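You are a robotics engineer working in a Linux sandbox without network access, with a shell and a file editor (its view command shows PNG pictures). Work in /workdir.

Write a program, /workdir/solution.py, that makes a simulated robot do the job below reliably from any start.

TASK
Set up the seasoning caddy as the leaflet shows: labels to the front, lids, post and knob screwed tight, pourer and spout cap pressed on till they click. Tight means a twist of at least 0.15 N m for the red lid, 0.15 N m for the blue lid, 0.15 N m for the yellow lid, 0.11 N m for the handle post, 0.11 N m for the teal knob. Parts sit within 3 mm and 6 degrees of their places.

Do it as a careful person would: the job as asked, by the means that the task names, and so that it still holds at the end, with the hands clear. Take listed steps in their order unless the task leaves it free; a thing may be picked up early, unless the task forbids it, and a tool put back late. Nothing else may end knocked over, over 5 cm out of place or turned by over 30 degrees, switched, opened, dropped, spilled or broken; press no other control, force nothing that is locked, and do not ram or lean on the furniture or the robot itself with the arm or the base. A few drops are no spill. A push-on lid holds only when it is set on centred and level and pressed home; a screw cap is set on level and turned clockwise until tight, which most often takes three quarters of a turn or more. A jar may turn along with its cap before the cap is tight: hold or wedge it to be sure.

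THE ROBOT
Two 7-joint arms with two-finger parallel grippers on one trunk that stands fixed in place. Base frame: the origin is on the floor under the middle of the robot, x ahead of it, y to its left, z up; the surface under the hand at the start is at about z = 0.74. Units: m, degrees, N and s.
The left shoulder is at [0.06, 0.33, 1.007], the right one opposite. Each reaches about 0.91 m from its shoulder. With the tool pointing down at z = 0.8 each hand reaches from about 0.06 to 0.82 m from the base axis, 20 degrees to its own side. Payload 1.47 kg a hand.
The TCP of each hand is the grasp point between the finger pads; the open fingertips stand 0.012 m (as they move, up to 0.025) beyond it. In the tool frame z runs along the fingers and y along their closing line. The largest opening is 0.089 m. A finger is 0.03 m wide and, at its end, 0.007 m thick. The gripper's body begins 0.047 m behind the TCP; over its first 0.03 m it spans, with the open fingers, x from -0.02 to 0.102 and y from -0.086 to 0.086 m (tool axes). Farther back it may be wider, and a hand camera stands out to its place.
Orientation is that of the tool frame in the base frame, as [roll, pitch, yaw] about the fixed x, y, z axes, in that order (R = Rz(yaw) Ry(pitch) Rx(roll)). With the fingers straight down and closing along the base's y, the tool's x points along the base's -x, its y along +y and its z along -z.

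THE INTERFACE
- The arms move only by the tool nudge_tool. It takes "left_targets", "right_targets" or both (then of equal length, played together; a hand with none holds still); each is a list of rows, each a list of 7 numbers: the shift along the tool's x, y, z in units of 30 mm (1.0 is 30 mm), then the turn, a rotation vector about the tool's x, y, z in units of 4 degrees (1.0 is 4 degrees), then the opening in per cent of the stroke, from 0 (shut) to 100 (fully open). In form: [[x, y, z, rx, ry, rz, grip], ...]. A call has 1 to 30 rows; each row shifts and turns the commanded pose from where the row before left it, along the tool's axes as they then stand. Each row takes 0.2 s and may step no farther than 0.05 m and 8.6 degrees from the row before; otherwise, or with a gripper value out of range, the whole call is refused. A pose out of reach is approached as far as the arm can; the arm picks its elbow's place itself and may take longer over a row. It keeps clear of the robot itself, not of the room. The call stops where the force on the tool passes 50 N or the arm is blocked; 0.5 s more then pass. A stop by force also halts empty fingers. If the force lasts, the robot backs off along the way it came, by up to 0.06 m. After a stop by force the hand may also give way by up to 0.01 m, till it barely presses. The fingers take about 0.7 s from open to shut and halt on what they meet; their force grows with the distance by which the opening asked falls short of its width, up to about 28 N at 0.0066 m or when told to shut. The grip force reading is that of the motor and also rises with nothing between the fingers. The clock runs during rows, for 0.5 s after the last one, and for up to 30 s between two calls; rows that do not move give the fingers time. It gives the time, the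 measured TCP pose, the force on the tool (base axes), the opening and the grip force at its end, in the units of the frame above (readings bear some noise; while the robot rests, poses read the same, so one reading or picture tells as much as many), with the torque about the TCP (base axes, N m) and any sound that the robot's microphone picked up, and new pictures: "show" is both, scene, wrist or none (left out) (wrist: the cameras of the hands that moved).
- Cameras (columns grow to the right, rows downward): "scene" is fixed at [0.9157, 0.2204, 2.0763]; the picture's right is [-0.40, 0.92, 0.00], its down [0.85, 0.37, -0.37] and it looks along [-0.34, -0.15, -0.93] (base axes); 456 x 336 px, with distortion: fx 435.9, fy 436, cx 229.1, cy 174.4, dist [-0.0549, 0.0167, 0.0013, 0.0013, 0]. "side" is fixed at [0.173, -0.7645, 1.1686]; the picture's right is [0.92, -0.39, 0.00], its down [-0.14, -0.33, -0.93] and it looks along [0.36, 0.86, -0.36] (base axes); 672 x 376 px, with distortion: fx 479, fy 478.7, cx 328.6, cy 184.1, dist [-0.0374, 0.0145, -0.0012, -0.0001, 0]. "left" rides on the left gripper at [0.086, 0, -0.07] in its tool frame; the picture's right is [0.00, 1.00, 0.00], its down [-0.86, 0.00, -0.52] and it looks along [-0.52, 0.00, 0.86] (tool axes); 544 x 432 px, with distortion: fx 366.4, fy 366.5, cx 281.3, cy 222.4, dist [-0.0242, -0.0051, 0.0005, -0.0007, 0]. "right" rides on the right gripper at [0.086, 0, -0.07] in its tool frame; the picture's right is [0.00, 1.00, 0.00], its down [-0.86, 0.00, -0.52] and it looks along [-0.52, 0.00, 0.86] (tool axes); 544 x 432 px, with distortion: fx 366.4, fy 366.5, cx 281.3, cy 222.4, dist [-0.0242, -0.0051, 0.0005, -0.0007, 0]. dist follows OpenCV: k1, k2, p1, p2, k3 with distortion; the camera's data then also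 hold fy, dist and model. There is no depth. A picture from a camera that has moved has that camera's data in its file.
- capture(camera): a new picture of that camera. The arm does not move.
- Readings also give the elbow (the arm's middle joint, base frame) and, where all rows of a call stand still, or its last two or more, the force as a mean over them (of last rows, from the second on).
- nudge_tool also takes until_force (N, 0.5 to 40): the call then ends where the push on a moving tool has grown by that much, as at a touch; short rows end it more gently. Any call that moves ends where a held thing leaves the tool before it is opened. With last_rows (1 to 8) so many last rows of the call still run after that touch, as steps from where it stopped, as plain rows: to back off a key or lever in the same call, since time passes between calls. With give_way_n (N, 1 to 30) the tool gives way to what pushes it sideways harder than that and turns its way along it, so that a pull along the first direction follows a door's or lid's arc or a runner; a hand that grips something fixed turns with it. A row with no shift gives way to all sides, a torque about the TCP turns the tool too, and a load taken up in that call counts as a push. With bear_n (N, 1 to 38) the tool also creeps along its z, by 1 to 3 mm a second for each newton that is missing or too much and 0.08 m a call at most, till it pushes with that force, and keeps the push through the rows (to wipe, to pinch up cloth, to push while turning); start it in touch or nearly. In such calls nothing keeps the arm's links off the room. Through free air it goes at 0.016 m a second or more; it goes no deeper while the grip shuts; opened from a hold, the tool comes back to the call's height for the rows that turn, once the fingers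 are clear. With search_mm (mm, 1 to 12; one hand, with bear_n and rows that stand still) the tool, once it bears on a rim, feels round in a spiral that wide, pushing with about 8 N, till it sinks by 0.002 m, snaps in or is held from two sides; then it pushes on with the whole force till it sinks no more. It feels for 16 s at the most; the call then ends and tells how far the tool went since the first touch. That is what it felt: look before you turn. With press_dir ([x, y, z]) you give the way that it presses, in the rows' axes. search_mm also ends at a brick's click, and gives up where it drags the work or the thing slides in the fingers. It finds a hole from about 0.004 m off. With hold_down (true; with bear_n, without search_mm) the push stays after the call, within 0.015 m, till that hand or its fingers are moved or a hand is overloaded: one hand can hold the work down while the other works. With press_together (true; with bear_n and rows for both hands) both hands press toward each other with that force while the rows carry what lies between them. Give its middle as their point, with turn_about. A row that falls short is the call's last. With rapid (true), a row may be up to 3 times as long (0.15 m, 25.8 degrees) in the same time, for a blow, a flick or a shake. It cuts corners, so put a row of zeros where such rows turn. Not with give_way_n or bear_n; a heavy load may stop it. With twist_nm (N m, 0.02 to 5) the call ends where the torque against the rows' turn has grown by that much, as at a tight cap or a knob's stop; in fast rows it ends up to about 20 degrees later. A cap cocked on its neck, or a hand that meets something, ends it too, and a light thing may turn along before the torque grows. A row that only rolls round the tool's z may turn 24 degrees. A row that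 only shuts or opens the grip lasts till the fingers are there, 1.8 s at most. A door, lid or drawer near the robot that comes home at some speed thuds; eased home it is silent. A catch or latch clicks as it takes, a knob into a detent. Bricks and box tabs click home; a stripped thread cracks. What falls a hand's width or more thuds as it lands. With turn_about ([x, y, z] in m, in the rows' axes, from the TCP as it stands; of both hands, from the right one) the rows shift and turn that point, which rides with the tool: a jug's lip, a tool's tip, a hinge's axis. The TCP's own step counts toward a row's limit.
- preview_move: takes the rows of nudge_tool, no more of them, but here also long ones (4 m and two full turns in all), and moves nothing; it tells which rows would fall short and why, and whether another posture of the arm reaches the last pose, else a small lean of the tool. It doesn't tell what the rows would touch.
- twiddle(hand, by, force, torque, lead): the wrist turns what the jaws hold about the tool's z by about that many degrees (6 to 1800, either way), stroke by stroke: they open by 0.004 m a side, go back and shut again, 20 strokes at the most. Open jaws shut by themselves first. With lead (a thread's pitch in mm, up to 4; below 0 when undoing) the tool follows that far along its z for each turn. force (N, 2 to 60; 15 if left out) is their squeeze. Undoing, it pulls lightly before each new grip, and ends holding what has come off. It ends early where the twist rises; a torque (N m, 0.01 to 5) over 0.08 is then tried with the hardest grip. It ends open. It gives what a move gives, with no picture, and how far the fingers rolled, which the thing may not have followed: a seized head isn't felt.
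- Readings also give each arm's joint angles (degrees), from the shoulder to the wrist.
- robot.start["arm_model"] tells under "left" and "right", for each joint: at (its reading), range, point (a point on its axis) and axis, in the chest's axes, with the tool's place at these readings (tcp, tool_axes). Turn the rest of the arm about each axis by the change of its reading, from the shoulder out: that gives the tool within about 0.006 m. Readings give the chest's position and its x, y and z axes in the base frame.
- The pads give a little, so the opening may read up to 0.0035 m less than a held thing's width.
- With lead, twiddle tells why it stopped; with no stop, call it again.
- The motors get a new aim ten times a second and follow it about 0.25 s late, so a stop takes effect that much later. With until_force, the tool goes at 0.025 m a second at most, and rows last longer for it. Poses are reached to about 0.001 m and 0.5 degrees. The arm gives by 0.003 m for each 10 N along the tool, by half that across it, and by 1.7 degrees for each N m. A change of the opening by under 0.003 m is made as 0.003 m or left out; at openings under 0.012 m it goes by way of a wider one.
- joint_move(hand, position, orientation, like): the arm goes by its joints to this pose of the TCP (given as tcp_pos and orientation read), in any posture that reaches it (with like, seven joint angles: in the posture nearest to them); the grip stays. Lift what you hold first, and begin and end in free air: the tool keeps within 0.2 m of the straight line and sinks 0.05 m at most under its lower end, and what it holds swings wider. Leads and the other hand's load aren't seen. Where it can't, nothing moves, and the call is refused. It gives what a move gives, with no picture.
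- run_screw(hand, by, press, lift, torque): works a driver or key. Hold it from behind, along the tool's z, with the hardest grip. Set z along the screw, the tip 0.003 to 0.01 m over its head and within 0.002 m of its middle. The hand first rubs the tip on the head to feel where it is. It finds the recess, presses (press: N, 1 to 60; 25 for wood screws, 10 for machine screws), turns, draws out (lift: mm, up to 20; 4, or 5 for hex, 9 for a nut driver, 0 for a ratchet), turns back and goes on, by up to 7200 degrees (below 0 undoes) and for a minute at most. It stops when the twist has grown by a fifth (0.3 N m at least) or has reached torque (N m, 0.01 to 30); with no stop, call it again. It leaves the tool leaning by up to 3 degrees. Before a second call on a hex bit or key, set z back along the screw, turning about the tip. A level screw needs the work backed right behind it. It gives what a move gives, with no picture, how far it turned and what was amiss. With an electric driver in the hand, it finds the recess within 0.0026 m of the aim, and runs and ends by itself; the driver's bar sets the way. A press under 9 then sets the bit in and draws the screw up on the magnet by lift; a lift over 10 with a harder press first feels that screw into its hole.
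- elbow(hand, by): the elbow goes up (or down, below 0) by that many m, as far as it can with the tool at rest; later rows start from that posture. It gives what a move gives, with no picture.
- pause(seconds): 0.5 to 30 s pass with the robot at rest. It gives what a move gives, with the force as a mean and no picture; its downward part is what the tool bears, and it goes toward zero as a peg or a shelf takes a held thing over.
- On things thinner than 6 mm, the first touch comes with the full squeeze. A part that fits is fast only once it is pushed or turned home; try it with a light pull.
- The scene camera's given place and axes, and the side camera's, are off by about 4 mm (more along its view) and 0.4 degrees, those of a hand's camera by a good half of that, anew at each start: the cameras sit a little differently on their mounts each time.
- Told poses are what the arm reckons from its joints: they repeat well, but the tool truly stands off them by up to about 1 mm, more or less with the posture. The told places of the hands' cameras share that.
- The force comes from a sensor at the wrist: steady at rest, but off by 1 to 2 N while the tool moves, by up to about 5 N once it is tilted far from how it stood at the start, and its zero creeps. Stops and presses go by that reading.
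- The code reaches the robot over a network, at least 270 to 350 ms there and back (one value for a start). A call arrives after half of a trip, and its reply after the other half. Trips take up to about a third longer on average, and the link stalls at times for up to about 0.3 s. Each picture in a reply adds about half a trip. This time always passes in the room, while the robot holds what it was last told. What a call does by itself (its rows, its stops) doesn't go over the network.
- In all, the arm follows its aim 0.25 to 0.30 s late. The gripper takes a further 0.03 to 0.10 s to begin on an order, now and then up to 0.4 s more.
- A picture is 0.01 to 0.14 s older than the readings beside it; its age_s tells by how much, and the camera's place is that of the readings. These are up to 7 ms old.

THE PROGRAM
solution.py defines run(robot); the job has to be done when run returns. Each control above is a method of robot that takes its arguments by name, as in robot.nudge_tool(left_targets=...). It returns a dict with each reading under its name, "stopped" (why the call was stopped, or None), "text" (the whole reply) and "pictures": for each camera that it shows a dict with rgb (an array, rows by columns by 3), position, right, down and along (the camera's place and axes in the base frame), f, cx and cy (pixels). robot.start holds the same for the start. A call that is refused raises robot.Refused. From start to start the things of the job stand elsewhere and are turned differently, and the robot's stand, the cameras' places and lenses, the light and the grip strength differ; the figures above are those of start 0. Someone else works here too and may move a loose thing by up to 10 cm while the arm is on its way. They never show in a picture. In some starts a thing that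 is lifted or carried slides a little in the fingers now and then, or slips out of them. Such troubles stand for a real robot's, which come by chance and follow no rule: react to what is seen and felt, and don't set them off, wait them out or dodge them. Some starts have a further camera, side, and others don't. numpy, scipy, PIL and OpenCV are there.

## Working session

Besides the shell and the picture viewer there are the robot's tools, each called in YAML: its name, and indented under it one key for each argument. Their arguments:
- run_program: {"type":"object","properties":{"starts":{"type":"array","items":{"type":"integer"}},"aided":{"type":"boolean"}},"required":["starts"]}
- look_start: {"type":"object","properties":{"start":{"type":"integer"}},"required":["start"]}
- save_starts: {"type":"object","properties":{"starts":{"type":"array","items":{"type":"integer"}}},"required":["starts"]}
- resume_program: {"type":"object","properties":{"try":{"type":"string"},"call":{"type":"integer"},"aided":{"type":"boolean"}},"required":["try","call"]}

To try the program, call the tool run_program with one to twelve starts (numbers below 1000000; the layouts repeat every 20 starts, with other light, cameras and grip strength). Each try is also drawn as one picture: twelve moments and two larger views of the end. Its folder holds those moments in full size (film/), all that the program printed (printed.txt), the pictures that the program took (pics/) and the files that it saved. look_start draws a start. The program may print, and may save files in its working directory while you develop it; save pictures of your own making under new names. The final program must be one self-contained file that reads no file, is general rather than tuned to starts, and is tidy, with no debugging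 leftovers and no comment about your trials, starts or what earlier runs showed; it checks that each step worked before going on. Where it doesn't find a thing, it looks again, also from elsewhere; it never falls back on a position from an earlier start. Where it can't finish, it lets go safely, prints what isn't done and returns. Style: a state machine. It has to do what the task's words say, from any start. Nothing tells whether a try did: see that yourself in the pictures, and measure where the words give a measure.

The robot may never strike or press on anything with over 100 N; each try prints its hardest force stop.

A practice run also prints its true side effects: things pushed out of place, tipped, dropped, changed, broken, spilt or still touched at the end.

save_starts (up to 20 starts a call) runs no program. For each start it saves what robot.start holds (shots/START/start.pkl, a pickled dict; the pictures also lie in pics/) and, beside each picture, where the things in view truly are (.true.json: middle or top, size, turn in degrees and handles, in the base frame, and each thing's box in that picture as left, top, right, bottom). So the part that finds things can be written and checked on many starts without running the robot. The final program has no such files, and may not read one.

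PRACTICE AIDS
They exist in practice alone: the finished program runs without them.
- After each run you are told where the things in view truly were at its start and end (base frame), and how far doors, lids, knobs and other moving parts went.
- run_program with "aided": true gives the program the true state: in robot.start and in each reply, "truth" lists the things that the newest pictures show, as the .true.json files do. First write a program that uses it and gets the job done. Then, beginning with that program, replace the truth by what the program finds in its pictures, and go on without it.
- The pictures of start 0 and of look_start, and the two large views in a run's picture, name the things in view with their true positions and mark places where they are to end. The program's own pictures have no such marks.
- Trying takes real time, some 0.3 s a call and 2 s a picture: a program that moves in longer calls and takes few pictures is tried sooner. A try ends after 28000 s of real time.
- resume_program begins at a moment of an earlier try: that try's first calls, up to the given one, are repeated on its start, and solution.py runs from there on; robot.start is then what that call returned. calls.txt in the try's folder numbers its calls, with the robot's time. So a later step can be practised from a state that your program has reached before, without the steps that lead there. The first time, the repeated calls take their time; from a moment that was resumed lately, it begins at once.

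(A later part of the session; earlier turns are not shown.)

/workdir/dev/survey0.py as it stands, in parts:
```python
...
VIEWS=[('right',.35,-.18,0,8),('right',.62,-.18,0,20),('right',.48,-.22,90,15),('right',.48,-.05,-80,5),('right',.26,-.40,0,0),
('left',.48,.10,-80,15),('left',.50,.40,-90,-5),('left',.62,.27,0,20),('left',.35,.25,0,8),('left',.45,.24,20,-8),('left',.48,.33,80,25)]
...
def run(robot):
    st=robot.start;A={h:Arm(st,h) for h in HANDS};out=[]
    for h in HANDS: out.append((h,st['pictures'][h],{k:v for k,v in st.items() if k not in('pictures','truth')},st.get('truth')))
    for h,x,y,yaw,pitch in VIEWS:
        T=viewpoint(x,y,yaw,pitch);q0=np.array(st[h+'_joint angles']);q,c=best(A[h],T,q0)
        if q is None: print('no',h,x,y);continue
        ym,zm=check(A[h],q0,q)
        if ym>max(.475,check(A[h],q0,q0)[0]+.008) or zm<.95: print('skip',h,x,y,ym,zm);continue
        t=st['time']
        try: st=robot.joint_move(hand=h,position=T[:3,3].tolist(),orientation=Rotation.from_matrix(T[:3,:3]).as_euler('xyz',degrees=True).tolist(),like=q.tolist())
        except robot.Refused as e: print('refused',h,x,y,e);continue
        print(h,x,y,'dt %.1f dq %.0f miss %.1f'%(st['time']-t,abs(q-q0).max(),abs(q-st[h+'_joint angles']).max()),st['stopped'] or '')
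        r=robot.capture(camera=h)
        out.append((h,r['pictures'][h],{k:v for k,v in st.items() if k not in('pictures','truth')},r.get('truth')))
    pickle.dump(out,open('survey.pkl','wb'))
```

run_program:
  starts: [0,1,2,3]
  aided: true

```text
start 0: the program ran to its end; ended at 38 s after 22 calls; force stops 0; side effects: none; picture: runs/016_start0/film.png
truly, at the start (base frame, m): bamboo caddy base middle [0.631, 0.003, 0.769], turned -91.0 degrees; garlic shaker middle [0.404, 0.266, 0.783], turned 2.0 degrees; sifter top middle [0.494, 0.294, 0.748], turned -67.0 degrees; salt shaker middle [0.53, 0.221, 0.783], turned 51.0 degrees; sifter top middle [0.521, -0.037, 0.748], turned 5.0 degrees; pepper shaker middle [0.502, 0.423, 0.783], turned -24.0 degrees; sifter top middle [0.461, -0.206, 0.748], turned -143.0 degrees; oyster sauce cruet middle [0.629, 0.253, 0.796], turned -1.0 degrees; teal spice spoon middle [0.521, -0.386, 0.802], turned -115.0 degrees; red lid middle [0.454, -0.076, 0.752], turned -128.0 degrees; blue lid middle [0.444, -0.001, 0.752], turned -115.0 degrees; yellow lid middle [0.472, 0.101, 0.752], turned 63.0 degrees; green pourer middle [0.585, -0.201, 0.759], turned 55.0 degrees; black spout cap middle [0.515, -0.174, 0.751], turned -69.0 degrees; handle post middle [0.535, -0.123, 0.811], turned -72.0 degrees; teal knob middle [0.58, -0.268, 0.757], turned 10.0 degrees
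truly, at the end (base frame, m): bamboo caddy base middle [0.631, 0.003, 0.769], turned -91.0 degrees; garlic shaker middle [0.404, 0.266, 0.783], turned 2.0 degrees; sifter top middle [0.494, 0.294, 0.748], turned -67.0 degrees; salt shaker middle [0.53, 0.221, 0.783], turned 51.0 degrees; sifter top middle [0.521, -0.037, 0.748], turned 5.0 degrees; pepper shaker middle [0.502, 0.423, 0.783], turned -24.0 degrees; sifter top middle [0.461, -0.206, 0.748], turned -143.0 degrees; oyster sauce cruet middle [0.629, 0.253, 0.796], turned -1.0 degrees; teal spice spoon middle [0.521, -0.386, 0.802], turned -115.0 degrees; red lid middle [0.454, -0.076, 0.752], turned -128.0 degrees; blue lid middle [0.444, -0.001, 0.752], turned -115.0 degrees; yellow lid middle [0.472, 0.101, 0.752], turned 63.0 degrees; green pourer middle [0.585, -0.201, 0.759], turned 55.0 degrees; black spout cap middle [0.515, -0.174, 0.751], turned -69.0 degrees; handle post middle [0.535, -0.123, 0.811], turned -72.0 degrees; teal knob middle [0.58, -0.268, 0.757], turned 10.0 degrees
right 0.35 -0.18 dt 4.2 dq 168 miss 2.5 
right 0.62 -0.18 dt 2.1 dq 28 miss 6.9 
right 0.48 -0.22 dt 3.7 dq 113 miss 1.1 
right 0.48 -0.05 dt 5.4 dq 204 miss 8.9 
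right 0.26 -0.4 dt 4.0 dq 129 miss 0.6 
left 0.48 0.1 dt 3.2 dq 88 miss 2.7 
left 0.5 0.4 dt 2.6 dq 21 miss 0.8 
left 0.62 0.27 dt 3.3 dq 93 miss 2.0 
left 0.35 0.25 dt 2.2 dq 30 miss 0.5 
left 0.45 0.24 dt 2.4 dq 49 miss 4.7 
left 0.48 0.33 dt 3.9 dq 83 miss 3.5

start 1: the program ran to its end; ended at 41 s after 22 calls; force stops 0; side effects: none; picture: runs/016_start1/film.png
truly, at the start (base frame, m): bamboo caddy base middle [0.498, 0.049, 0.769], turned 93.0 degrees; garlic shaker middle [0.307, 0.164, 0.783], turned 80.0 degrees; sifter top middle [0.647, 0.263, 0.748], turned -164.0 degrees; salt shaker middle [0.413, 0.351, 0.783], turned -154.0 degrees; sifter top middle [0.608, 0.128, 0.748], turned 142.0 degrees; pepper shaker middle [0.388, 0.152, 0.783], turned -106.0 degrees; sifter top middle [0.3, -0.237, 0.748], turned 111.0 degrees; oyster sauce cruet middle [0.328, 0.359, 0.796], turned 159.0 degrees; teal spice spoon middle [0.319, -0.316, 0.802], turned -71.0 degrees; red lid middle [0.462, -0.207, 0.752], turned 5.0 degrees; blue lid middle [0.333, 0.005, 0.752], turned -66.0 degrees; yellow lid middle [0.344, 0.079, 0.752], turned -73.0 degrees; green pourer middle [0.409, -0.146, 0.759], turned -94.0 degrees; black spout cap middle [0.403, -0.1, 0.751], turned -104.0 degrees; handle post middle [0.603, -0.223, 0.811], turned -73.0 degrees; teal knob middle [0.365, -0.226, 0.757], turned -113.0 degrees
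truly, at the end (base frame, m): bamboo caddy base middle [0.498, 0.049, 0.769], turned 93.0 degrees; garlic shaker middle [0.307, 0.164, 0.783], turned 80.0 degrees; sifter top middle [0.647, 0.263, 0.748], turned -164.0 degrees; salt shaker middle [0.413, 0.351, 0.783], turned -154.0 degrees; sifter top middle [0.608, 0.128, 0.748], turned 142.0 degrees; pepper shaker middle [0.388, 0.152, 0.783], turned -106.0 degrees; sifter top middle [0.3, -0.237, 0.748], turned 111.0 degrees; oyster sauce cruet middle [0.328, 0.359, 0.796], turned 159.0 degrees; teal spice spoon middle [0.319, -0.316, 0.802], turned -71.0 degrees; red lid middle [0.462, -0.207, 0.752], turned 5.0 degrees; blue lid middle [0.333, 0.005, 0.752], turned -66.0 degrees; yellow lid middle [0.344, 0.079, 0.752], turned -73.0 degrees; green pourer middle [0.409, -0.146, 0.759], turned -94.0 degrees; black spout cap middle [0.403, -0.1, 0.751], turned -104.0 degrees; handle post middle [0.603, -0.223, 0.811], turned -73.0 degrees; teal knob middle [0.365, -0.226, 0.757], turned -113.0 degrees
right 0.35 -0.18 dt 4.3 dq 169 miss 2.0 
right 0.62 -0.18 dt 2.5 dq 28 miss 2.9 
right 0.48 -0.22 dt 3.9 dq 114 miss 3.8 
right 0.48 -0.05 dt 5.7 dq 203 miss 6.3 
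right 0.26 -0.4 dt 4.1 dq 129 miss 0.9 
left 0.48 0.1 dt 3.4 dq 85 miss 3.4 
left 0.5 0.4 dt 2.9 dq 21 miss 0.6 
left 0.62 0.27 dt 4.4 dq 93 miss 2.3 
left 0.35 0.25 dt 2.6 dq 31 miss 0.3 
left 0.45 0.24 dt 2.8 dq 49 miss 3.4 
left 0.48 0.33 dt 3.3 dq 84 miss 0.9

start 2: the program ran to its end; ended at 38 s after 22 calls; force stops 0; side effects: none; picture: runs/016_start2/film.png
truly, at the start (base frame, m): bamboo caddy base middle [0.656, -0.044, 0.769], turned -91.0 degrees; garlic shaker middle [0.616, 0.2, 0.783], turned -138.0 degrees; sifter top middle [0.554, -0.01, 0.748], turned 88.0 degrees; salt shaker middle [0.518, 0.298, 0.783], turned -62.0 degrees; sifter top middle [0.352, -0.038, 0.748], turned -75.0 degrees; pepper shaker middle [0.445, 0.385, 0.783], turned 156.0 degrees; sifter top middle [0.542, 0.121, 0.748], turned 5.0 degrees; oyster sauce cruet middle [0.735, 0.331, 0.796], turned 48.0 degrees; teal spice spoon middle [0.481, -0.313, 0.802], turned -95.0 degrees; red lid middle [0.412, -0.04, 0.752], turned -90.0 degrees; blue lid middle [0.486, 0.005, 0.752], turned -118.0 degrees; yellow lid middle [0.466, 0.125, 0.752], turned -65.0 degrees; green pourer middle [0.517, -0.151, 0.759], turned 160.0 degrees; black spout cap middle [0.548, -0.069, 0.749], turned 10.0 degrees; handle post middle [0.626, -0.277, 0.811], turned -75.0 degrees; teal knob middle [0.45, -0.23, 0.757], turned -79.0 degrees
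truly, at the end (base frame, m): bamboo caddy base middle [0.656, -0.044, 0.769], turned -91.0 degrees; garlic shaker middle [0.616, 0.2, 0.783], turned -138.0 degrees; sifter top middle [0.554, -0.01, 0.748], turned 88.0 degrees; salt shaker middle [0.518, 0.298, 0.783], turned -62.0 degrees; sifter top middle [0.352, -0.038, 0.748], turned -75.0 degrees; pepper shaker middle [0.445, 0.385, 0.783], turned 156.0 degrees; sifter top middle [0.542, 0.121, 0.748], turned 5.0 degrees; oyster sauce cruet middle [0.735, 0.331, 0.796], turned 48.0 degrees; teal spice spoon middle [0.481, -0.313, 0.802], turned -95.0 degrees; red lid middle [0.412, -0.04, 0.752], turned -90.0 degrees; blue lid middle [0.486, 0.005, 0.752], turned -118.0 degrees; yellow lid middle [0.466, 0.125, 0.752], turned -65.0 degrees; green pourer middle [0.517, -0.151, 0.759], turned 160.0 degrees; black spout cap middle [0.548, -0.069, 0.749], turned 10.0 degrees; handle post middle [0.626, -0.277, 0.811], turned -75.0 degrees; teal knob middle [0.45, -0.23, 0.757], turned -79.0 degrees
right 0.35 -0.18 dt 4.3 dq 169 miss 2.3 
right 0.62 -0.18 dt 2.3 dq 28 miss 7.0 
right 0.48 -0.22 dt 3.9 dq 113 miss 3.1 
right 0.48 -0.05 dt 5.6 dq 203 miss 6.8 
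right 0.26 -0.4 dt 4.1 dq 130 miss 0.8 
left 0.48 0.1 dt 3.4 dq 96 miss 5.2 
left 0.5 0.4 dt 2.3 dq 20 miss 0.8 
left 0.62 0.27 dt 3.4 dq 93 miss 2.1 
left 0.35 0.25 dt 2.2 dq 30 miss 0.2 
left 0.45 0.24 dt 2.6 dq 49 miss 5.2 
left 0.48 0.33 dt 3.2 dq 83 miss 3.4

start 3: the program ran to its end; ended at 40 s after 22 calls; force stops 0; side effects: none; picture: runs/016_start3/film.png
truly, at the start (base frame, m): bamboo caddy base middle [0.529, 0.061, 0.769], turned -83.0 degrees; garlic shaker middle [0.323, 0.423, 0.783], turned -124.0 degrees; sifter top middle [0.59, 0.274, 0.748], turned 102.0 degrees; salt shaker middle [0.406, 0.132, 0.783], turned -93.0 degrees; sifter top middle [0.354, -0.158, 0.748], turned -123.0 degrees; pepper shaker middle [0.37, 0.33, 0.783], turned 119.0 degrees; sifter top middle [0.459, 0.272, 0.748], turned 155.0 degrees; oyster sauce cruet middle [0.529, 0.39, 0.796], turned -81.0 degrees; teal spice spoon middle [0.304, -0.303, 0.802], turned -83.0 degrees; red lid middle [0.299, -0.006, 0.752], turned -117.0 degrees; blue lid middle [0.304, 0.104, 0.752], turned -93.0 degrees; yellow lid middle [0.297, 0.191, 0.752], turned -22.0 degrees; green pourer middle [0.406, -0.034, 0.759], turned -117.0 degrees; black spout cap middle [0.453, -0.198, 0.751], turned -123.0 degrees; handle post middle [0.54, -0.138, 0.811], turned -111.0 degrees; teal knob middle [0.537, -0.258, 0.757], turned -82.0 degrees
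truly, at the end (base frame, m): bamboo caddy base middle [0.529, 0.061, 0.769], turned -83.0 degrees; garlic shaker middle [0.323, 0.423, 0.783], turned -124.0 degrees; sifter top middle [0.59, 0.274, 0.748], turned 102.0 degrees; salt shaker middle [0.406, 0.132, 0.783], turned -93.0 degrees; sifter top middle [0.354, -0.158, 0.748], turned -123.0 degrees; pepper shaker middle [0.37, 0.33, 0.783], turned 119.0 degrees; sifter top middle [0.459, 0.272, 0.748], turned 155.0 degrees; oyster sauce cruet middle [0.529, 0.39, 0.796], turned -81.0 degrees; teal spice spoon middle [0.304, -0.303, 0.802], turned -83.0 degrees; red lid middle [0.299, -0.006, 0.752], turned -117.0 degrees; blue lid middle [0.304, 0.104, 0.752], turned -93.0 degrees; yellow lid middle [0.297, 0.191, 0.752], turned -22.0 degrees; green pourer middle [0.406, -0.034, 0.759], turned -117.0 degrees; black spout cap middle [0.453, -0.198, 0.751], turned -123.0 degrees; handle post middle [0.54, -0.138, 0.811], turned -111.0 degrees; teal knob middle [0.537, -0.258, 0.757], turned -82.0 degrees
right 0.35 -0.18 dt 4.5 dq 180 miss 0.8 
right 0.62 -0.18 dt 2.3 dq 28 miss 2.6 
right 0.48 -0.22 dt 3.8 dq 114 miss 2.0 
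right 0.48 -0.05 dt 5.7 dq 204 miss 8.4 
right 0.26 -0.4 dt 4.1 dq 130 miss 0.6 
left 0.48 0.1 dt 3.4 dq 93 miss 1.4 
left 0.5 0.4 dt 2.8 dq 21 miss 0.5 
left 0.62 0.27 dt 4.2 dq 92 miss 2.4 
left 0.35 0.25 dt 3.0 dq 31 miss 0.3 
left 0.45 0.24 dt 2.7 dq 48 miss 4.7 
left 0.48 0.33 dt 3.3 dq 84 miss 3.4
```

```bash
ls /workdir/runs | tail -5
```

```text
015_start5
016_start0
016_start1
016_start2
016_start3
```

```bash
cd /workdir; sed -i "s/^        print(h,x,y,'dt/        if st['stopped']: print(h,x,y,'dt/" dev/survey0.py; cat dev/p1_kin.py dev/p2_shapes.py dev/survey0.py > solution.py
```

```text
(no output)
```

run_program:
  starts: [4,5,6,7,8,9,10,11,12,13,14,15]
  aided: true

```text
start 4: the program ran to its end; ended at 40 s after 22 calls; force stops 0; side effects: none; picture: runs/017_start4/film.png
truly, at the start (base frame, m): bamboo caddy base middle [0.61, 0.126, 0.769], turned 91.0 degrees; garlic shaker middle [0.439, 0.348, 0.783], turned -12.0 degrees; sifter top middle [0.543, -0.154, 0.748], turned -85.0 degrees; salt shaker middle [0.65, 0.408, 0.783], turned 82.0 degrees; sifter top middle [0.476, -0.009, 0.748], turned 38.0 degrees; pepper shaker middle [0.564, 0.366, 0.783], turned 17.0 degrees; sifter top middle [0.501, 0.092, 0.748], turned -10.0 degrees; oyster sauce cruet middle [0.391, 0.218, 0.796], turned -33.0 degrees; teal spice spoon middle [0.504, -0.274, 0.802], turned -115.0 degrees; red lid middle [0.44, -0.087, 0.752], turned -68.0 degrees; blue lid middle [0.433, 0.059, 0.752], turned -88.0 degrees; yellow lid middle [0.394, 0.143, 0.752], turned -109.0 degrees; green pourer middle [0.504, -0.078, 0.759], turned -76.0 degrees; black spout cap middle [0.347, -0.12, 0.751], turned -77.0 degrees; handle post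 middle [0.654, -0.151, 0.811], turned -122.0 degrees; teal knob middle [0.415, -0.18, 0.757], turned -68.0 degrees
truly, at the end (base frame, m): bamboo caddy base middle [0.61, 0.126, 0.769], turned 91.0 degrees; garlic shaker middle [0.439, 0.348, 0.783], turned -12.0 degrees; sifter top middle [0.543, -0.154, 0.748], turned -85.0 degrees; salt shaker middle [0.65, 0.408, 0.783], turned 82.0 degrees; sifter top middle [0.476, -0.009, 0.748], turned 38.0 degrees; pepper shaker middle [0.564, 0.366, 0.783], turned 17.0 degrees; sifter top middle [0.501, 0.092, 0.748], turned -10.0 degrees; oyster sauce cruet middle [0.391, 0.218, 0.796], turned -33.0 degrees; teal spice spoon middle [0.504, -0.274, 0.802], turned -115.0 degrees; red lid middle [0.44, -0.087, 0.752], turned -68.0 degrees; blue lid middle [0.433, 0.059, 0.752], turned -88.0 degrees; yellow lid middle [0.394, 0.143, 0.752], turned -109.0 degrees; green pourer middle [0.504, -0.078, 0.759], turned -76.0 degrees; black spout cap middle [0.347, -0.12, 0.751], turned -77.0 degrees; handle post middle [0.654, -0.151, 0.811], turned -122.0 degrees; teal knob middle [0.415, -0.18, 0.757], turned -68.0 degrees

start 5: the program ran to its end; ended at 40 s after 22 calls; force stops 0; side effects: none; picture: runs/017_start5/film.png
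truly, at the start (base frame, m): bamboo caddy base middle [0.586, 0.134, 0.769], turned -90.0 degrees; garlic shaker middle [0.454, 0.466, 0.783], turned 11.0 degrees; sifter top middle [0.672, 0.436, 0.748], turned -85.0 degrees; salt shaker middle [0.587, 0.432, 0.783], turned 20.0 degrees; sifter top middle [0.487, 0.283, 0.748], turned -134.0 degrees; pepper shaker middle [0.688, 0.079, 0.783], turned 161.0 degrees; sifter top middle [0.676, -0.069, 0.748], turned -27.0 degrees; oyster sauce cruet middle [0.396, 0.321, 0.796], turned 77.0 degrees; teal spice spoon middle [0.488, -0.255, 0.802], turned -82.0 degrees; red lid middle [0.428, 0.031, 0.752], turned -63.0 degrees; blue lid middle [0.403, 0.104, 0.752], turned -107.0 degrees; yellow lid middle [0.438, 0.209, 0.752], turned -125.0 degrees; green pourer middle [0.519, -0.085, 0.759], turned -52.0 degrees; black spout cap middle [0.432, -0.034, 0.751], turned -106.0 degrees; handle post middle [0.687, -0.015, 0.811], turned -88.0 degrees; teal knob middle [0.405, -0.109, 0.757], turned -13.0 degrees
truly, at the end (base frame, m): bamboo caddy base middle [0.586, 0.134, 0.769], turned -90.0 degrees; garlic shaker middle [0.454, 0.466, 0.783], turned 11.0 degrees; sifter top middle [0.672, 0.436, 0.748], turned -85.0 degrees; salt shaker middle [0.587, 0.432, 0.783], turned 20.0 degrees; sifter top middle [0.487, 0.283, 0.748], turned -134.0 degrees; pepper shaker middle [0.688, 0.079, 0.783], turned 161.0 degrees; sifter top middle [0.676, -0.069, 0.748], turned -27.0 degrees; oyster sauce cruet middle [0.396, 0.321, 0.796], turned 77.0 degrees; teal spice spoon middle [0.488, -0.255, 0.802], turned -82.0 degrees; red lid middle [0.428, 0.031, 0.752], turned -63.0 degrees; blue lid middle [0.403, 0.104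, 0.752], turned -107.0 degrees; yellow lid middle [0.438, 0.209, 0.752], turned -125.0 degrees; green pourer middle [0.519, -0.085, 0.759], turned -52.0 degrees; black spout cap middle [0.432, -0.034, 0.751], turned -106.0 degrees; handle post middle [0.687, -0.015, 0.811], turned -88.0 degrees; teal knob middle [0.405, -0.109, 0.757], turned -13.0 degrees

start 6: the program ran to its end; ended at 39 s after 22 calls; force stops 0; side effects: none; picture: runs/017_start6/film.png
truly, at the start (base frame, m): bamboo caddy base middle [0.637, 0.047, 0.769], turned -87.0 degrees; garlic shaker middle [0.485, 0.132, 0.783], turned 5.0 degrees; sifter top middle [0.528, -0.069, 0.748], turned -141.0 degrees; salt shaker middle [0.524, 0.295, 0.783], turned -177.0 degrees; sifter top middle [0.704, 0.284, 0.748], turned -172.0 degrees; pepper shaker middle [0.456, 0.233, 0.783], turned 3.0 degrees; sifter top middle [0.369, 0.206, 0.748], turned -112.0 degrees; oyster sauce cruet middle [0.697, 0.375, 0.796], turned 26.0 degrees; teal spice spoon middle [0.559, -0.352, 0.802], turned -76.0 degrees; red lid middle [0.453, -0.058, 0.752], turned 57.0 degrees; blue lid middle [0.43, 0.019, 0.752], turned -106.0 degrees; yellow lid middle [0.397, 0.122, 0.752], turned -153.0 degrees; green pourer middle [0.501, -0.197, 0.759], turned -80.0 degrees; black spout cap middle [0.407, -0.152, 0.751], turned -117.0 degrees; handle post middle [0.678, -0.254, 0.811], turned -120.0 degrees; teal knob middle [0.578, -0.224, 0.757], turned 24.0 degrees
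truly, at the end (base frame, m): bamboo caddy base middle [0.637, 0.047, 0.769], turned -87.0 degrees; garlic shaker middle [0.485, 0.132, 0.783], turned 5.0 degrees; sifter top middle [0.528, -0.069, 0.748], turned -141.0 degrees; salt shaker middle [0.524, 0.295, 0.783], turned -177.0 degrees; sifter top middle [0.704, 0.284, 0.748], turned -172.0 degrees; pepper shaker middle [0.456, 0.233, 0.783], turned 3.0 degrees; sifter top middle [0.369, 0.206, 0.748], turned -112.0 degrees; oyster sauce cruet middle [0.697, 0.375, 0.796], turned 26.0 degrees; teal spice spoon middle [0.559, -0.352, 0.802], turned -76.0 degrees; red lid middle [0.453, -0.058, 0.752], turned 57.0 degrees; blue lid middle [0.43, 0.019, 0.752], turned -106.0 degrees; yellow lid middle [0.397, 0.122, 0.752], turned -153.0 degrees; green pourer middle [0.501, -0.197, 0.759], turned -80.0 degrees; black spout cap middle [0.407, -0.152, 0.751], turned -117.0 degrees; handle post middle [0.678, -0.254, 0.811], turned -120.0 degrees; teal knob middle [0.578, -0.224, 0.757], turned 24.0 degrees

start 7: the program ran to its end; ended at 40 s after 22 calls; force stops 0; side effects: none; picture: runs/017_start7/film.png
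truly, at the start (base frame, m): bamboo caddy base middle [0.595, -0.013, 0.769], turned -100.0 degrees; garlic shaker middle [0.348, 0.385, 0.783], turned 156.0 degrees; sifter top middle [0.467, 0.075, 0.748], turned -13.0 degrees; salt shaker middle [0.438, 0.436, 0.783], turned -166.0 degrees; sifter top middle [0.339, -0.2, 0.748], turned -30.0 degrees; pepper shaker middle [0.399, 0.244, 0.783], turned -179.0 degrees; sifter top middle [0.357, -0.384, 0.748], turned 59.0 degrees; oyster sauce cruet middle [0.512, 0.246, 0.796], turned 89.0 degrees; teal spice spoon middle [0.365, -0.299, 0.802], turned -77.0 degrees; red lid middle [0.372, -0.061, 0.752], turned -124.0 degrees; blue lid middle [0.397, 0.044, 0.752], turned -91.0 degrees; yellow lid middle [0.368, 0.153, 0.752], turned -80.0 degrees; green pourer middle [0.435, -0.146, 0.759], turned -96.0 degrees; black spout cap middle [0.437, -0.05, 0.751], turned -116.0 degrees; handle post middle [0.573, -0.241, 0.811], turned -101.0 degrees; teal knob middle [0.461, -0.26, 0.757], turned -70.0 degrees
truly, at the end (base frame, m): bamboo caddy base middle [0.595, -0.013, 0.769], turned -100.0 degrees; garlic shaker middle [0.348, 0.385, 0.783], turned 156.0 degrees; sifter top middle [0.467, 0.075, 0.748], turned -13.0 degrees; salt shaker middle [0.438, 0.436, 0.783], turned -166.0 degrees; sifter top middle [0.339, -0.2, 0.748], turned -30.0 degrees; pepper shaker middle [0.399, 0.244, 0.783], turned -179.0 degrees; sifter top middle [0.357, -0.384, 0.748], turned 59.0 degrees; oyster sauce cruet middle [0.512, 0.246, 0.796], turned 89.0 degrees; teal spice spoon middle [0.365, -0.299, 0.802], turned -77.0 degrees; red lid middle [0.372, -0.061, 0.752], turned -124.0 degrees; blue lid middle [0.397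, 0.044, 0.752], turned -91.0 degrees; yellow lid middle [0.368, 0.153, 0.752], turned -80.0 degrees; green pourer middle [0.435, -0.146, 0.759], turned -96.0 degrees; black spout cap middle [0.437, -0.05, 0.751], turned -116.0 degrees; handle post middle [0.573, -0.241, 0.811], turned -101.0 degrees; teal knob middle [0.461, -0.26, 0.757], turned -70.0 degrees

start 8: the program ran to its end; ended at 39 s after 22 calls; force stops 0; side effects: none; picture: runs/017_start8/film.png
truly, at the start (base frame, m): bamboo caddy base middle [0.482, 0.093, 0.769], turned -98.0 degrees; garlic shaker middle [0.333, 0.46, 0.783], turned -110.0 degrees; sifter top middle [0.334, -0.023, 0.748], turned 90.0 degrees; salt shaker middle [0.515, 0.474, 0.783], turned 122.0 degrees; sifter top middle [0.517, -0.275, 0.748], turned -85.0 degrees; pepper shaker middle [0.375, 0.382, 0.783], turned 163.0 degrees; sifter top middle [0.464, -0.187, 0.748], turned 78.0 degrees; oyster sauce cruet middle [0.5, 0.323, 0.796], turned 18.0 degrees; teal spice spoon middle [0.324, -0.307, 0.802], turned -120.0 degrees; red lid middle [0.342, 0.111, 0.752], turned -66.0 degrees; blue lid middle [0.274, 0.017, 0.752], turned -81.0 degrees; yellow lid middle [0.352, 0.194, 0.752], turned -89.0 degrees; green pourer middle [0.355, -0.128, 0.759], turned -105.0 degrees; black spout cap middle [0.378, -0.208, 0.751], turned -126.0 degrees; handle post middle [0.54, -0.224, 0.811], turned -109.0 degrees; teal knob middle [0.296, -0.199, 0.757], turned -90.0 degrees
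truly, at the end (base frame, m): bamboo caddy base middle [0.482, 0.093, 0.769], turned -98.0 degrees; garlic shaker middle [0.333, 0.46, 0.783], turned -110.0 degrees; sifter top middle [0.334, -0.023, 0.748], turned 90.0 degrees; salt shaker middle [0.515, 0.474, 0.783], turned 122.0 degrees; sifter top middle [0.517, -0.275, 0.748], turned -85.0 degrees; pepper shaker middle [0.375, 0.382, 0.783], turned 163.0 degrees; sifter top middle [0.464, -0.187, 0.748], turned 78.0 degrees; oyster sauce cruet middle [0.5, 0.323, 0.796], turned 18.0 degrees; teal spice spoon middle [0.324, -0.307, 0.802], turned -120.0 degrees; red lid middle [0.342, 0.111, 0.752], turned -66.0 degrees; blue lid middle [0.274, 0.017, 0.752], turned -81.0 degrees; yellow lid middle [0.352, 0.194, 0.752], turned -89.0 degrees; green pourer middle [0.355, -0.128, 0.759], turned -105.0 degrees; black spout cap middle [0.378, -0.208, 0.751], turned -126.0 degrees; handle post middle [0.54, -0.224, 0.811], turned -109.0 degrees; teal knob middle [0.296, -0.199, 0.757], turned -90.0 degrees

start 9: the program ran to its end; ended at 39 s after 22 calls; force stops 0; side effects: none; picture: runs/017_start9/film.png
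truly, at the start (base frame, m): bamboo caddy base middle [0.483, 0.079, 0.769], turned -78.0 degrees; garlic shaker middle [0.257, 0.34, 0.783], turned -12.0 degrees; sifter top middle [0.245, 0.444, 0.748], turned -163.0 degrees; salt shaker middle [0.528, 0.48, 0.783], turned 68.0 degrees; sifter top middle [0.335, 0.058, 0.748], turned -83.0 degrees; pepper shaker middle [0.279, 0.258, 0.783], turned -141.0 degrees; sifter top middle [0.257, -0.199, 0.748], turned -169.0 degrees; oyster sauce cruet middle [0.357, 0.333, 0.796], turned 164.0 degrees; teal spice spoon middle [0.338, -0.278, 0.802], turned -75.0 degrees; red lid middle [0.274, -0.028, 0.752], turned -96.0 degrees; blue lid middle [0.264, 0.036, 0.752], turned -84.0 degrees; yellow lid middle [0.33, 0.18, 0.752], turned 161.0 degrees; green pourer middle [0.359, -0.05, 0.759], turned -112.0 degrees; black spout cap middle [0.294, -0.111, 0.749], turned 83.0 degrees; handle post middle [0.505, -0.191, 0.811], turned -72.0 degrees; teal knob middle [0.347, -0.168, 0.757], turned 30.0 degrees
truly, at the end (base frame, m): bamboo caddy base middle [0.483, 0.079, 0.769], turned -78.0 degrees; garlic shaker middle [0.257, 0.34, 0.783], turned -12.0 degrees; sifter top middle [0.245, 0.444, 0.748], turned -163.0 degrees; salt shaker middle [0.528, 0.48, 0.783], turned 68.0 degrees; sifter top middle [0.335, 0.058, 0.748], turned -83.0 degrees; pepper shaker middle [0.279, 0.258, 0.783], turned -141.0 degrees; sifter top middle [0.257, -0.199, 0.748], turned -169.0 degrees; oyster sauce cruet middle [0.357, 0.333, 0.796], turned 164.0 degrees; teal spice spoon middle [0.338, -0.278, 0.802], turned -75.0 degrees; red lid middle [0.274, -0.028, 0.752], turned -96.0 degrees; blue lid middle [0.264, 0.036,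 0.752], turned -84.0 degrees; yellow lid middle [0.33, 0.18, 0.752], turned 161.0 degrees; green pourer middle [0.359, -0.05, 0.759], turned -112.0 degrees; black spout cap middle [0.294, -0.111, 0.749], turned 83.0 degrees; handle post middle [0.505, -0.191, 0.811], turned -72.0 degrees; teal knob middle [0.347, -0.168, 0.757], turned 30.0 degrees

start 10: the program ran to its end; ended at 39 s after 22 calls; force stops 0; side effects: none; picture: runs/017_start10/film.png
truly, at the start (base frame, m): bamboo caddy base middle [0.465, 0.088, 0.769], turned 81.0 degrees; garlic shaker middle [0.585, 0.378, 0.783], turned -30.0 degrees; sifter top middle [0.475, 0.332, 0.748], turned 129.0 degrees; salt shaker middle [0.25, 0.233, 0.783], turned 56.0 degrees; sifter top middle [0.447, -0.161, 0.748], turned 137.0 degrees; pepper shaker middle [0.329, 0.223, 0.783], turned -82.0 degrees; sifter top middle [0.627, -0.18, 0.748], turned 100.0 degrees; oyster sauce cruet middle [0.293, 0.394, 0.796], turned -174.0 degrees; teal spice spoon middle [0.29, -0.299, 0.802], turned -111.0 degrees; red lid middle [0.266, -0.079, 0.752], turned -104.0 degrees; blue lid middle [0.292, 0.063, 0.752], turned 66.0 degrees; yellow lid middle [0.249, 0.157, 0.752], turned -162.0 degrees; green pourer middle [0.344, -0.071, 0.759], turned -118.0 degrees; black spout cap middle [0.284, -0.134, 0.751], turned -120.0 degrees; handle post middle [0.539, -0.158, 0.811], turned -61.0 degrees; teal knob middle [0.444, -0.247, 0.757], turned 147.0 degrees
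truly, at the end (base frame, m): bamboo caddy base middle [0.465, 0.088, 0.769], turned 81.0 degrees; garlic shaker middle [0.585, 0.378, 0.783], turned -30.0 degrees; sifter top middle [0.475, 0.332, 0.748], turned 129.0 degrees; salt shaker middle [0.25, 0.233, 0.783], turned 56.0 degrees; sifter top middle [0.447, -0.161, 0.748], turned 137.0 degrees; pepper shaker middle [0.329, 0.223, 0.783], turned -82.0 degrees; sifter top middle [0.627, -0.18, 0.748], turned 100.0 degrees; oyster sauce cruet middle [0.293, 0.394, 0.796], turned -174.0 degrees; teal spice spoon middle [0.29, -0.299, 0.802], turned -111.0 degrees; red lid middle [0.266, -0.079, 0.752], turned -104.0 degrees; blue lid middle [0.292, 0.063, 0.752], turned 66.0 degrees; yellow lid middle [0.249, 0.157, 0.752], turned -162.0 degrees; green pourer middle [0.344, -0.071, 0.759], turned -118.0 degrees; black spout cap middle [0.284, -0.134, 0.751], turned -120.0 degrees; handle post middle [0.539, -0.158, 0.811], turned -61.0 degrees; teal knob middle [0.444, -0.247, 0.757], turned 147.0 degrees

start 11: the program ran to its end; ended at 38 s after 22 calls; force stops 0; side effects: none; picture: runs/017_start11/film.png
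truly, at the start (base frame, m): bamboo caddy base middle [0.499, 0.016, 0.769], turned -104.0 degrees; garlic shaker middle [0.475, 0.398, 0.783], turned -143.0 degrees; sifter top middle [0.259, 0.422, 0.748], turned -11.0 degrees; salt shaker middle [0.398, 0.239, 0.783], turned -14.0 degrees; sifter top middle [0.227, 0.108, 0.748], turned 106.0 degrees; pepper shaker middle [0.292, 0.321, 0.783], turned 42.0 degrees; sifter top middle [0.472, 0.265, 0.748], turned -163.0 degrees; oyster sauce cruet middle [0.33, 0.436, 0.796], turned -83.0 degrees; teal spice spoon middle [0.365, -0.342, 0.802], turned -74.0 degrees; red lid middle [0.294, -0.005, 0.752], turned -116.0 degrees; blue lid middle [0.31, 0.069, 0.752], turned -93.0 degrees; yellow lid middle [0.307, 0.155, 0.752], turned 73.0 degrees; green pourer middle [0.345, -0.112, 0.759], turned -163.0 degrees; black spout cap middle [0.256, -0.086, 0.749], turned 83.0 degrees; handle post middle [0.556, -0.201, 0.811], turned -77.0 degrees; teal knob middle [0.466, -0.22, 0.757], turned 82.0 degrees
truly, at the end (base frame, m): bamboo caddy base middle [0.499, 0.016, 0.769], turned -104.0 degrees; garlic shaker middle [0.475, 0.398, 0.783], turned -143.0 degrees; sifter top middle [0.259, 0.422, 0.748], turned -11.0 degrees; salt shaker middle [0.398, 0.239, 0.783], turned -14.0 degrees; sifter top middle [0.227, 0.108, 0.748], turned 106.0 degrees; pepper shaker middle [0.292, 0.321, 0.783], turned 42.0 degrees; sifter top middle [0.472, 0.265, 0.748], turned -163.0 degrees; oyster sauce cruet middle [0.33, 0.436, 0.796], turned -83.0 degrees; teal spice spoon middle [0.365, -0.342, 0.802], turned -74.0 degrees; red lid middle [0.294, -0.005, 0.752], turned -116.0 degrees; blue lid middle [0.31, 0.069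, 0.752], turned -93.0 degrees; yellow lid middle [0.307, 0.155, 0.752], turned 73.0 degrees; green pourer middle [0.345, -0.112, 0.759], turned -163.0 degrees; black spout cap middle [0.256, -0.086, 0.749], turned 83.0 degrees; handle post middle [0.556, -0.201, 0.811], turned -77.0 degrees; teal knob middle [0.466, -0.22, 0.757], turned 82.0 degrees

start 12: the program ran to its end; ended at 37 s after 22 calls; force stops 0; side effects: none; picture: runs/017_start12/film.png
truly, at the start (base frame, m): bamboo caddy base middle [0.52, 0.032, 0.769], turned -82.0 degrees; garlic shaker middle [0.441, 0.509, 0.783], turned -111.0 degrees; sifter top middle [0.327, 0.494, 0.748], turned 82.0 degrees; salt shaker middle [0.391, 0.381, 0.783], turned 20.0 degrees; sifter top middle [0.277, -0.219, 0.748], turned 178.0 degrees; pepper shaker middle [0.567, 0.317, 0.783], turned -160.0 degrees; sifter top middle [0.468, 0.3, 0.748], turned 75.0 degrees; oyster sauce cruet middle [0.496, 0.43, 0.796], turned 101.0 degrees; teal spice spoon middle [0.412, -0.276, 0.802], turned -85.0 degrees; red lid middle [0.402, -0.012, 0.752], turned -98.0 degrees; blue lid middle [0.305, 0.027, 0.752], turned 61.0 degrees; yellow lid middle [0.379, 0.122, 0.752], turned -92.0 degrees; green pourer middle [0.389, -0.079, 0.759], turned -75.0 degrees; black spout cap middle [0.338, -0.12, 0.749], turned -72.0 degrees; handle post middle [0.581, -0.22, 0.811], turned -99.0 degrees; teal knob middle [0.375, -0.18, 0.757], turned -71.0 degrees
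truly, at the end (base frame, m): bamboo caddy base middle [0.52, 0.032, 0.769], turned -82.0 degrees; garlic shaker middle [0.441, 0.509, 0.783], turned -111.0 degrees; sifter top middle [0.327, 0.494, 0.748], turned 82.0 degrees; salt shaker middle [0.391, 0.381, 0.783], turned 20.0 degrees; sifter top middle [0.277, -0.219, 0.748], turned 178.0 degrees; pepper shaker middle [0.567, 0.317, 0.783], turned -160.0 degrees; sifter top middle [0.468, 0.3, 0.748], turned 75.0 degrees; oyster sauce cruet middle [0.496, 0.43, 0.796], turned 101.0 degrees; teal spice spoon middle [0.412, -0.276, 0.802], turned -85.0 degrees; red lid middle [0.402, -0.012, 0.752], turned -98.0 degrees; blue lid middle [0.305, 0.027, 0.752], turned 61.0 degrees; yellow lid middle [0.379, 0.122, 0.752], turned -92.0 degrees; green pourer middle [0.389, -0.079, 0.759], turned -75.0 degrees; black spout cap middle [0.338, -0.12, 0.749], turned -72.0 degrees; handle post middle [0.581, -0.22, 0.811], turned -99.0 degrees; teal knob middle [0.375, -0.18, 0.757], turned -71.0 degrees

start 13: the program ran to its end; ended at 40 s after 22 calls; force stops 0; side effects: none; picture: runs/017_start13/film.png
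truly, at the start (base frame, m): bamboo caddy base middle [0.468, 0.091, 0.769], turned -84.0 degrees; garlic shaker middle [0.247, 0.299, 0.783], turned 108.0 degrees; sifter top middle [0.318, 0.267, 0.748], turned -47.0 degrees; salt shaker middle [0.519, 0.462, 0.783], turned -12.0 degrees; sifter top middle [0.351, -0.142, 0.748], turned -98.0 degrees; pepper shaker middle [0.353, 0.475, 0.783], turned 15.0 degrees; sifter top middle [0.337, 0.01, 0.748], turned -104.0 degrees; oyster sauce cruet middle [0.31, 0.392, 0.796], turned -33.0 degrees; teal spice spoon middle [0.365, -0.304, 0.802], turned -123.0 degrees; red lid middle [0.247, -0.026, 0.752], turned -24.0 degrees; blue lid middle [0.269, 0.056, 0.752], turned -103.0 degrees; yellow lid middle [0.308, 0.167, 0.752], turned 89.0 degrees; green pourer middle [0.333, -0.078, 0.759], turned 6.0 degrees; black spout cap middle [0.264, -0.158, 0.751], turned -87.0 degrees; handle post middle [0.526, -0.225, 0.811], turned -75.0 degrees; teal knob middle [0.443, -0.18, 0.757], turned -109.0 degrees
truly, at the end (base frame, m): bamboo caddy base middle [0.468, 0.091, 0.769], turned -84.0 degrees; garlic shaker middle [0.247, 0.299, 0.783], turned 108.0 degrees; sifter top middle [0.318, 0.267, 0.748], turned -47.0 degrees; salt shaker middle [0.519, 0.462, 0.783], turned -12.0 degrees; sifter top middle [0.351, -0.142, 0.748], turned -98.0 degrees; pepper shaker middle [0.353, 0.475, 0.783], turned 15.0 degrees; sifter top middle [0.337, 0.01, 0.748], turned -104.0 degrees; oyster sauce cruet middle [0.31, 0.392, 0.796], turned -33.0 degrees; teal spice spoon middle [0.365, -0.304, 0.802], turned -123.0 degrees; red lid middle [0.247, -0.026, 0.752], turned -24.0 degrees; blue lid middle [0.269, 0.056,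 0.752], turned -103.0 degrees; yellow lid middle [0.308, 0.167, 0.752], turned 89.0 degrees; green pourer middle [0.333, -0.078, 0.759], turned 6.0 degrees; black spout cap middle [0.264, -0.158, 0.751], turned -87.0 degrees; handle post middle [0.526, -0.225, 0.811], turned -75.0 degrees; teal knob middle [0.443, -0.18, 0.757], turned -109.0 degrees

start 14: the program ran to its end; ended at 41 s after 22 calls; force stops 0; side effects: none; picture: runs/017_start14/film.png
truly, at the start (base frame, m): bamboo caddy base middle [0.491, 0.021, 0.769], turned -103.0 degrees; garlic shaker middle [0.275, 0.491, 0.783], turned 47.0 degrees; sifter top middle [0.433, 0.229, 0.748], turned 109.0 degrees; salt shaker middle [0.45, 0.356, 0.783], turned -20.0 degrees; sifter top middle [0.318, -0.017, 0.748], turned -149.0 degrees; pepper shaker middle [0.358, 0.286, 0.783], turned -104.0 degrees; sifter top middle [0.332, 0.132, 0.748], turned 48.0 degrees; oyster sauce cruet middle [0.27, 0.298, 0.796], turned -155.0 degrees; teal spice spoon middle [0.374, -0.307, 0.802], turned -73.0 degrees; red lid middle [0.343, 0.057, 0.752], turned 99.0 degrees; blue lid middle [0.248, 0.04, 0.752], turned -72.0 degrees; yellow lid middle [0.264, 0.206, 0.752], turned -79.0 degrees; green pourer middle [0.352, -0.09, 0.759], turned -94.0 degrees; black spout cap middle [0.244, -0.082, 0.749], turned 145.0 degrees; handle post middle [0.521, -0.229, 0.811], turned -91.0 degrees; teal knob middle [0.333, -0.156, 0.757], turned -91.0 degrees
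truly, at the end (base frame, m): bamboo caddy base middle [0.491, 0.021, 0.769], turned -103.0 degrees; garlic shaker middle [0.275, 0.491, 0.783], turned 47.0 degrees; sifter top middle [0.433, 0.229, 0.748], turned 109.0 degrees; salt shaker middle [0.45, 0.356, 0.783], turned -20.0 degrees; sifter top middle [0.318, -0.017, 0.748], turned -149.0 degrees; pepper shaker middle [0.358, 0.286, 0.783], turned -104.0 degrees; sifter top middle [0.332, 0.132, 0.748], turned 48.0 degrees; oyster sauce cruet middle [0.27, 0.298, 0.796], turned -155.0 degrees; teal spice spoon middle [0.374, -0.307, 0.802], turned -73.0 degrees; red lid middle [0.343, 0.057, 0.752], turned 99.0 degrees; blue lid middle [0.248, 0.04, 0.752], turned -72.0 degrees; yellow lid middle [0.264, 0.206, 0.752], turned -79.0 degrees; green pourer middle [0.352, -0.09, 0.759], turned -94.0 degrees; black spout cap middle [0.244, -0.082, 0.749], turned 145.0 degrees; handle post middle [0.521, -0.229, 0.811], turned -91.0 degrees; teal knob middle [0.333, -0.156, 0.757], turned -91.0 degrees

start 15: the program ran to its end; ended at 36 s after 20 calls; force stops 0; side effects: none; picture: runs/017_start15/film.png
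truly, at the start (base frame, m): bamboo caddy base middle [0.535, 0.051, 0.769], turned -94.0 degrees; garlic shaker middle [0.565, 0.309, 0.783], turned -168.0 degrees; sifter top middle [0.416, 0.429, 0.748], turned 125.0 degrees; salt shaker middle [0.409, 0.264, 0.783], turned 160.0 degrees; sifter top middle [0.51, -0.177, 0.748], turned 169.0 degrees; pepper shaker middle [0.482, 0.326, 0.783], turned 91.0 degrees; sifter top middle [0.327, 0.138, 0.748], turned 116.0 degrees; oyster sauce cruet middle [0.588, 0.417, 0.796], turned 21.0 degrees; teal spice spoon middle [0.465, -0.341, 0.802], turned -72.0 degrees; red lid middle [0.331, -0.094, 0.752], turned -158.0 degrees; blue lid middle [0.405, 0.105, 0.752], turned -174.0 degrees; yellow lid middle [0.323, 0.028, 0.752], turned -92.0 degrees; green pourer middle [0.401, -0.109, 0.759], turned 60.0 degrees; black spout cap middle [0.334, -0.03, 0.751], turned -127.0 degrees; handle post middle [0.507, -0.245, 0.811], turned -114.0 degrees; teal knob middle [0.31, -0.225, 0.757], turned -101.0 degrees
truly, at the end (base frame, m): bamboo caddy base middle [0.535, 0.051, 0.769], turned -94.0 degrees; garlic shaker middle [0.565, 0.309, 0.783], turned -168.0 degrees; sifter top middle [0.416, 0.429, 0.748], turned 125.0 degrees; salt shaker middle [0.409, 0.264, 0.783], turned 160.0 degrees; sifter top middle [0.51, -0.177, 0.748], turned 169.0 degrees; pepper shaker middle [0.482, 0.326, 0.783], turned 91.0 degrees; sifter top middle [0.327, 0.138, 0.748], turned 116.0 degrees; oyster sauce cruet middle [0.588, 0.417, 0.796], turned 21.0 degrees; teal spice spoon middle [0.465, -0.341, 0.802], turned -72.0 degrees; red lid middle [0.331, -0.094, 0.752], turned -158.0 degrees; blue lid middle [0.405, 0.105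, 0.752], turned -174.0 degrees; yellow lid middle [0.323, 0.028, 0.752], turned -92.0 degrees; green pourer middle [0.401, -0.109, 0.759], turned 60.0 degrees; black spout cap middle [0.334, -0.03, 0.751], turned -127.0 degrees; handle post middle [0.507, -0.245, 0.811], turned -114.0 degrees; teal knob middle [0.31, -0.225, 0.757], turned -101.0 degrees
skip right 0.35 -0.18 -0.0519521263057076 0.9028619235471376
```

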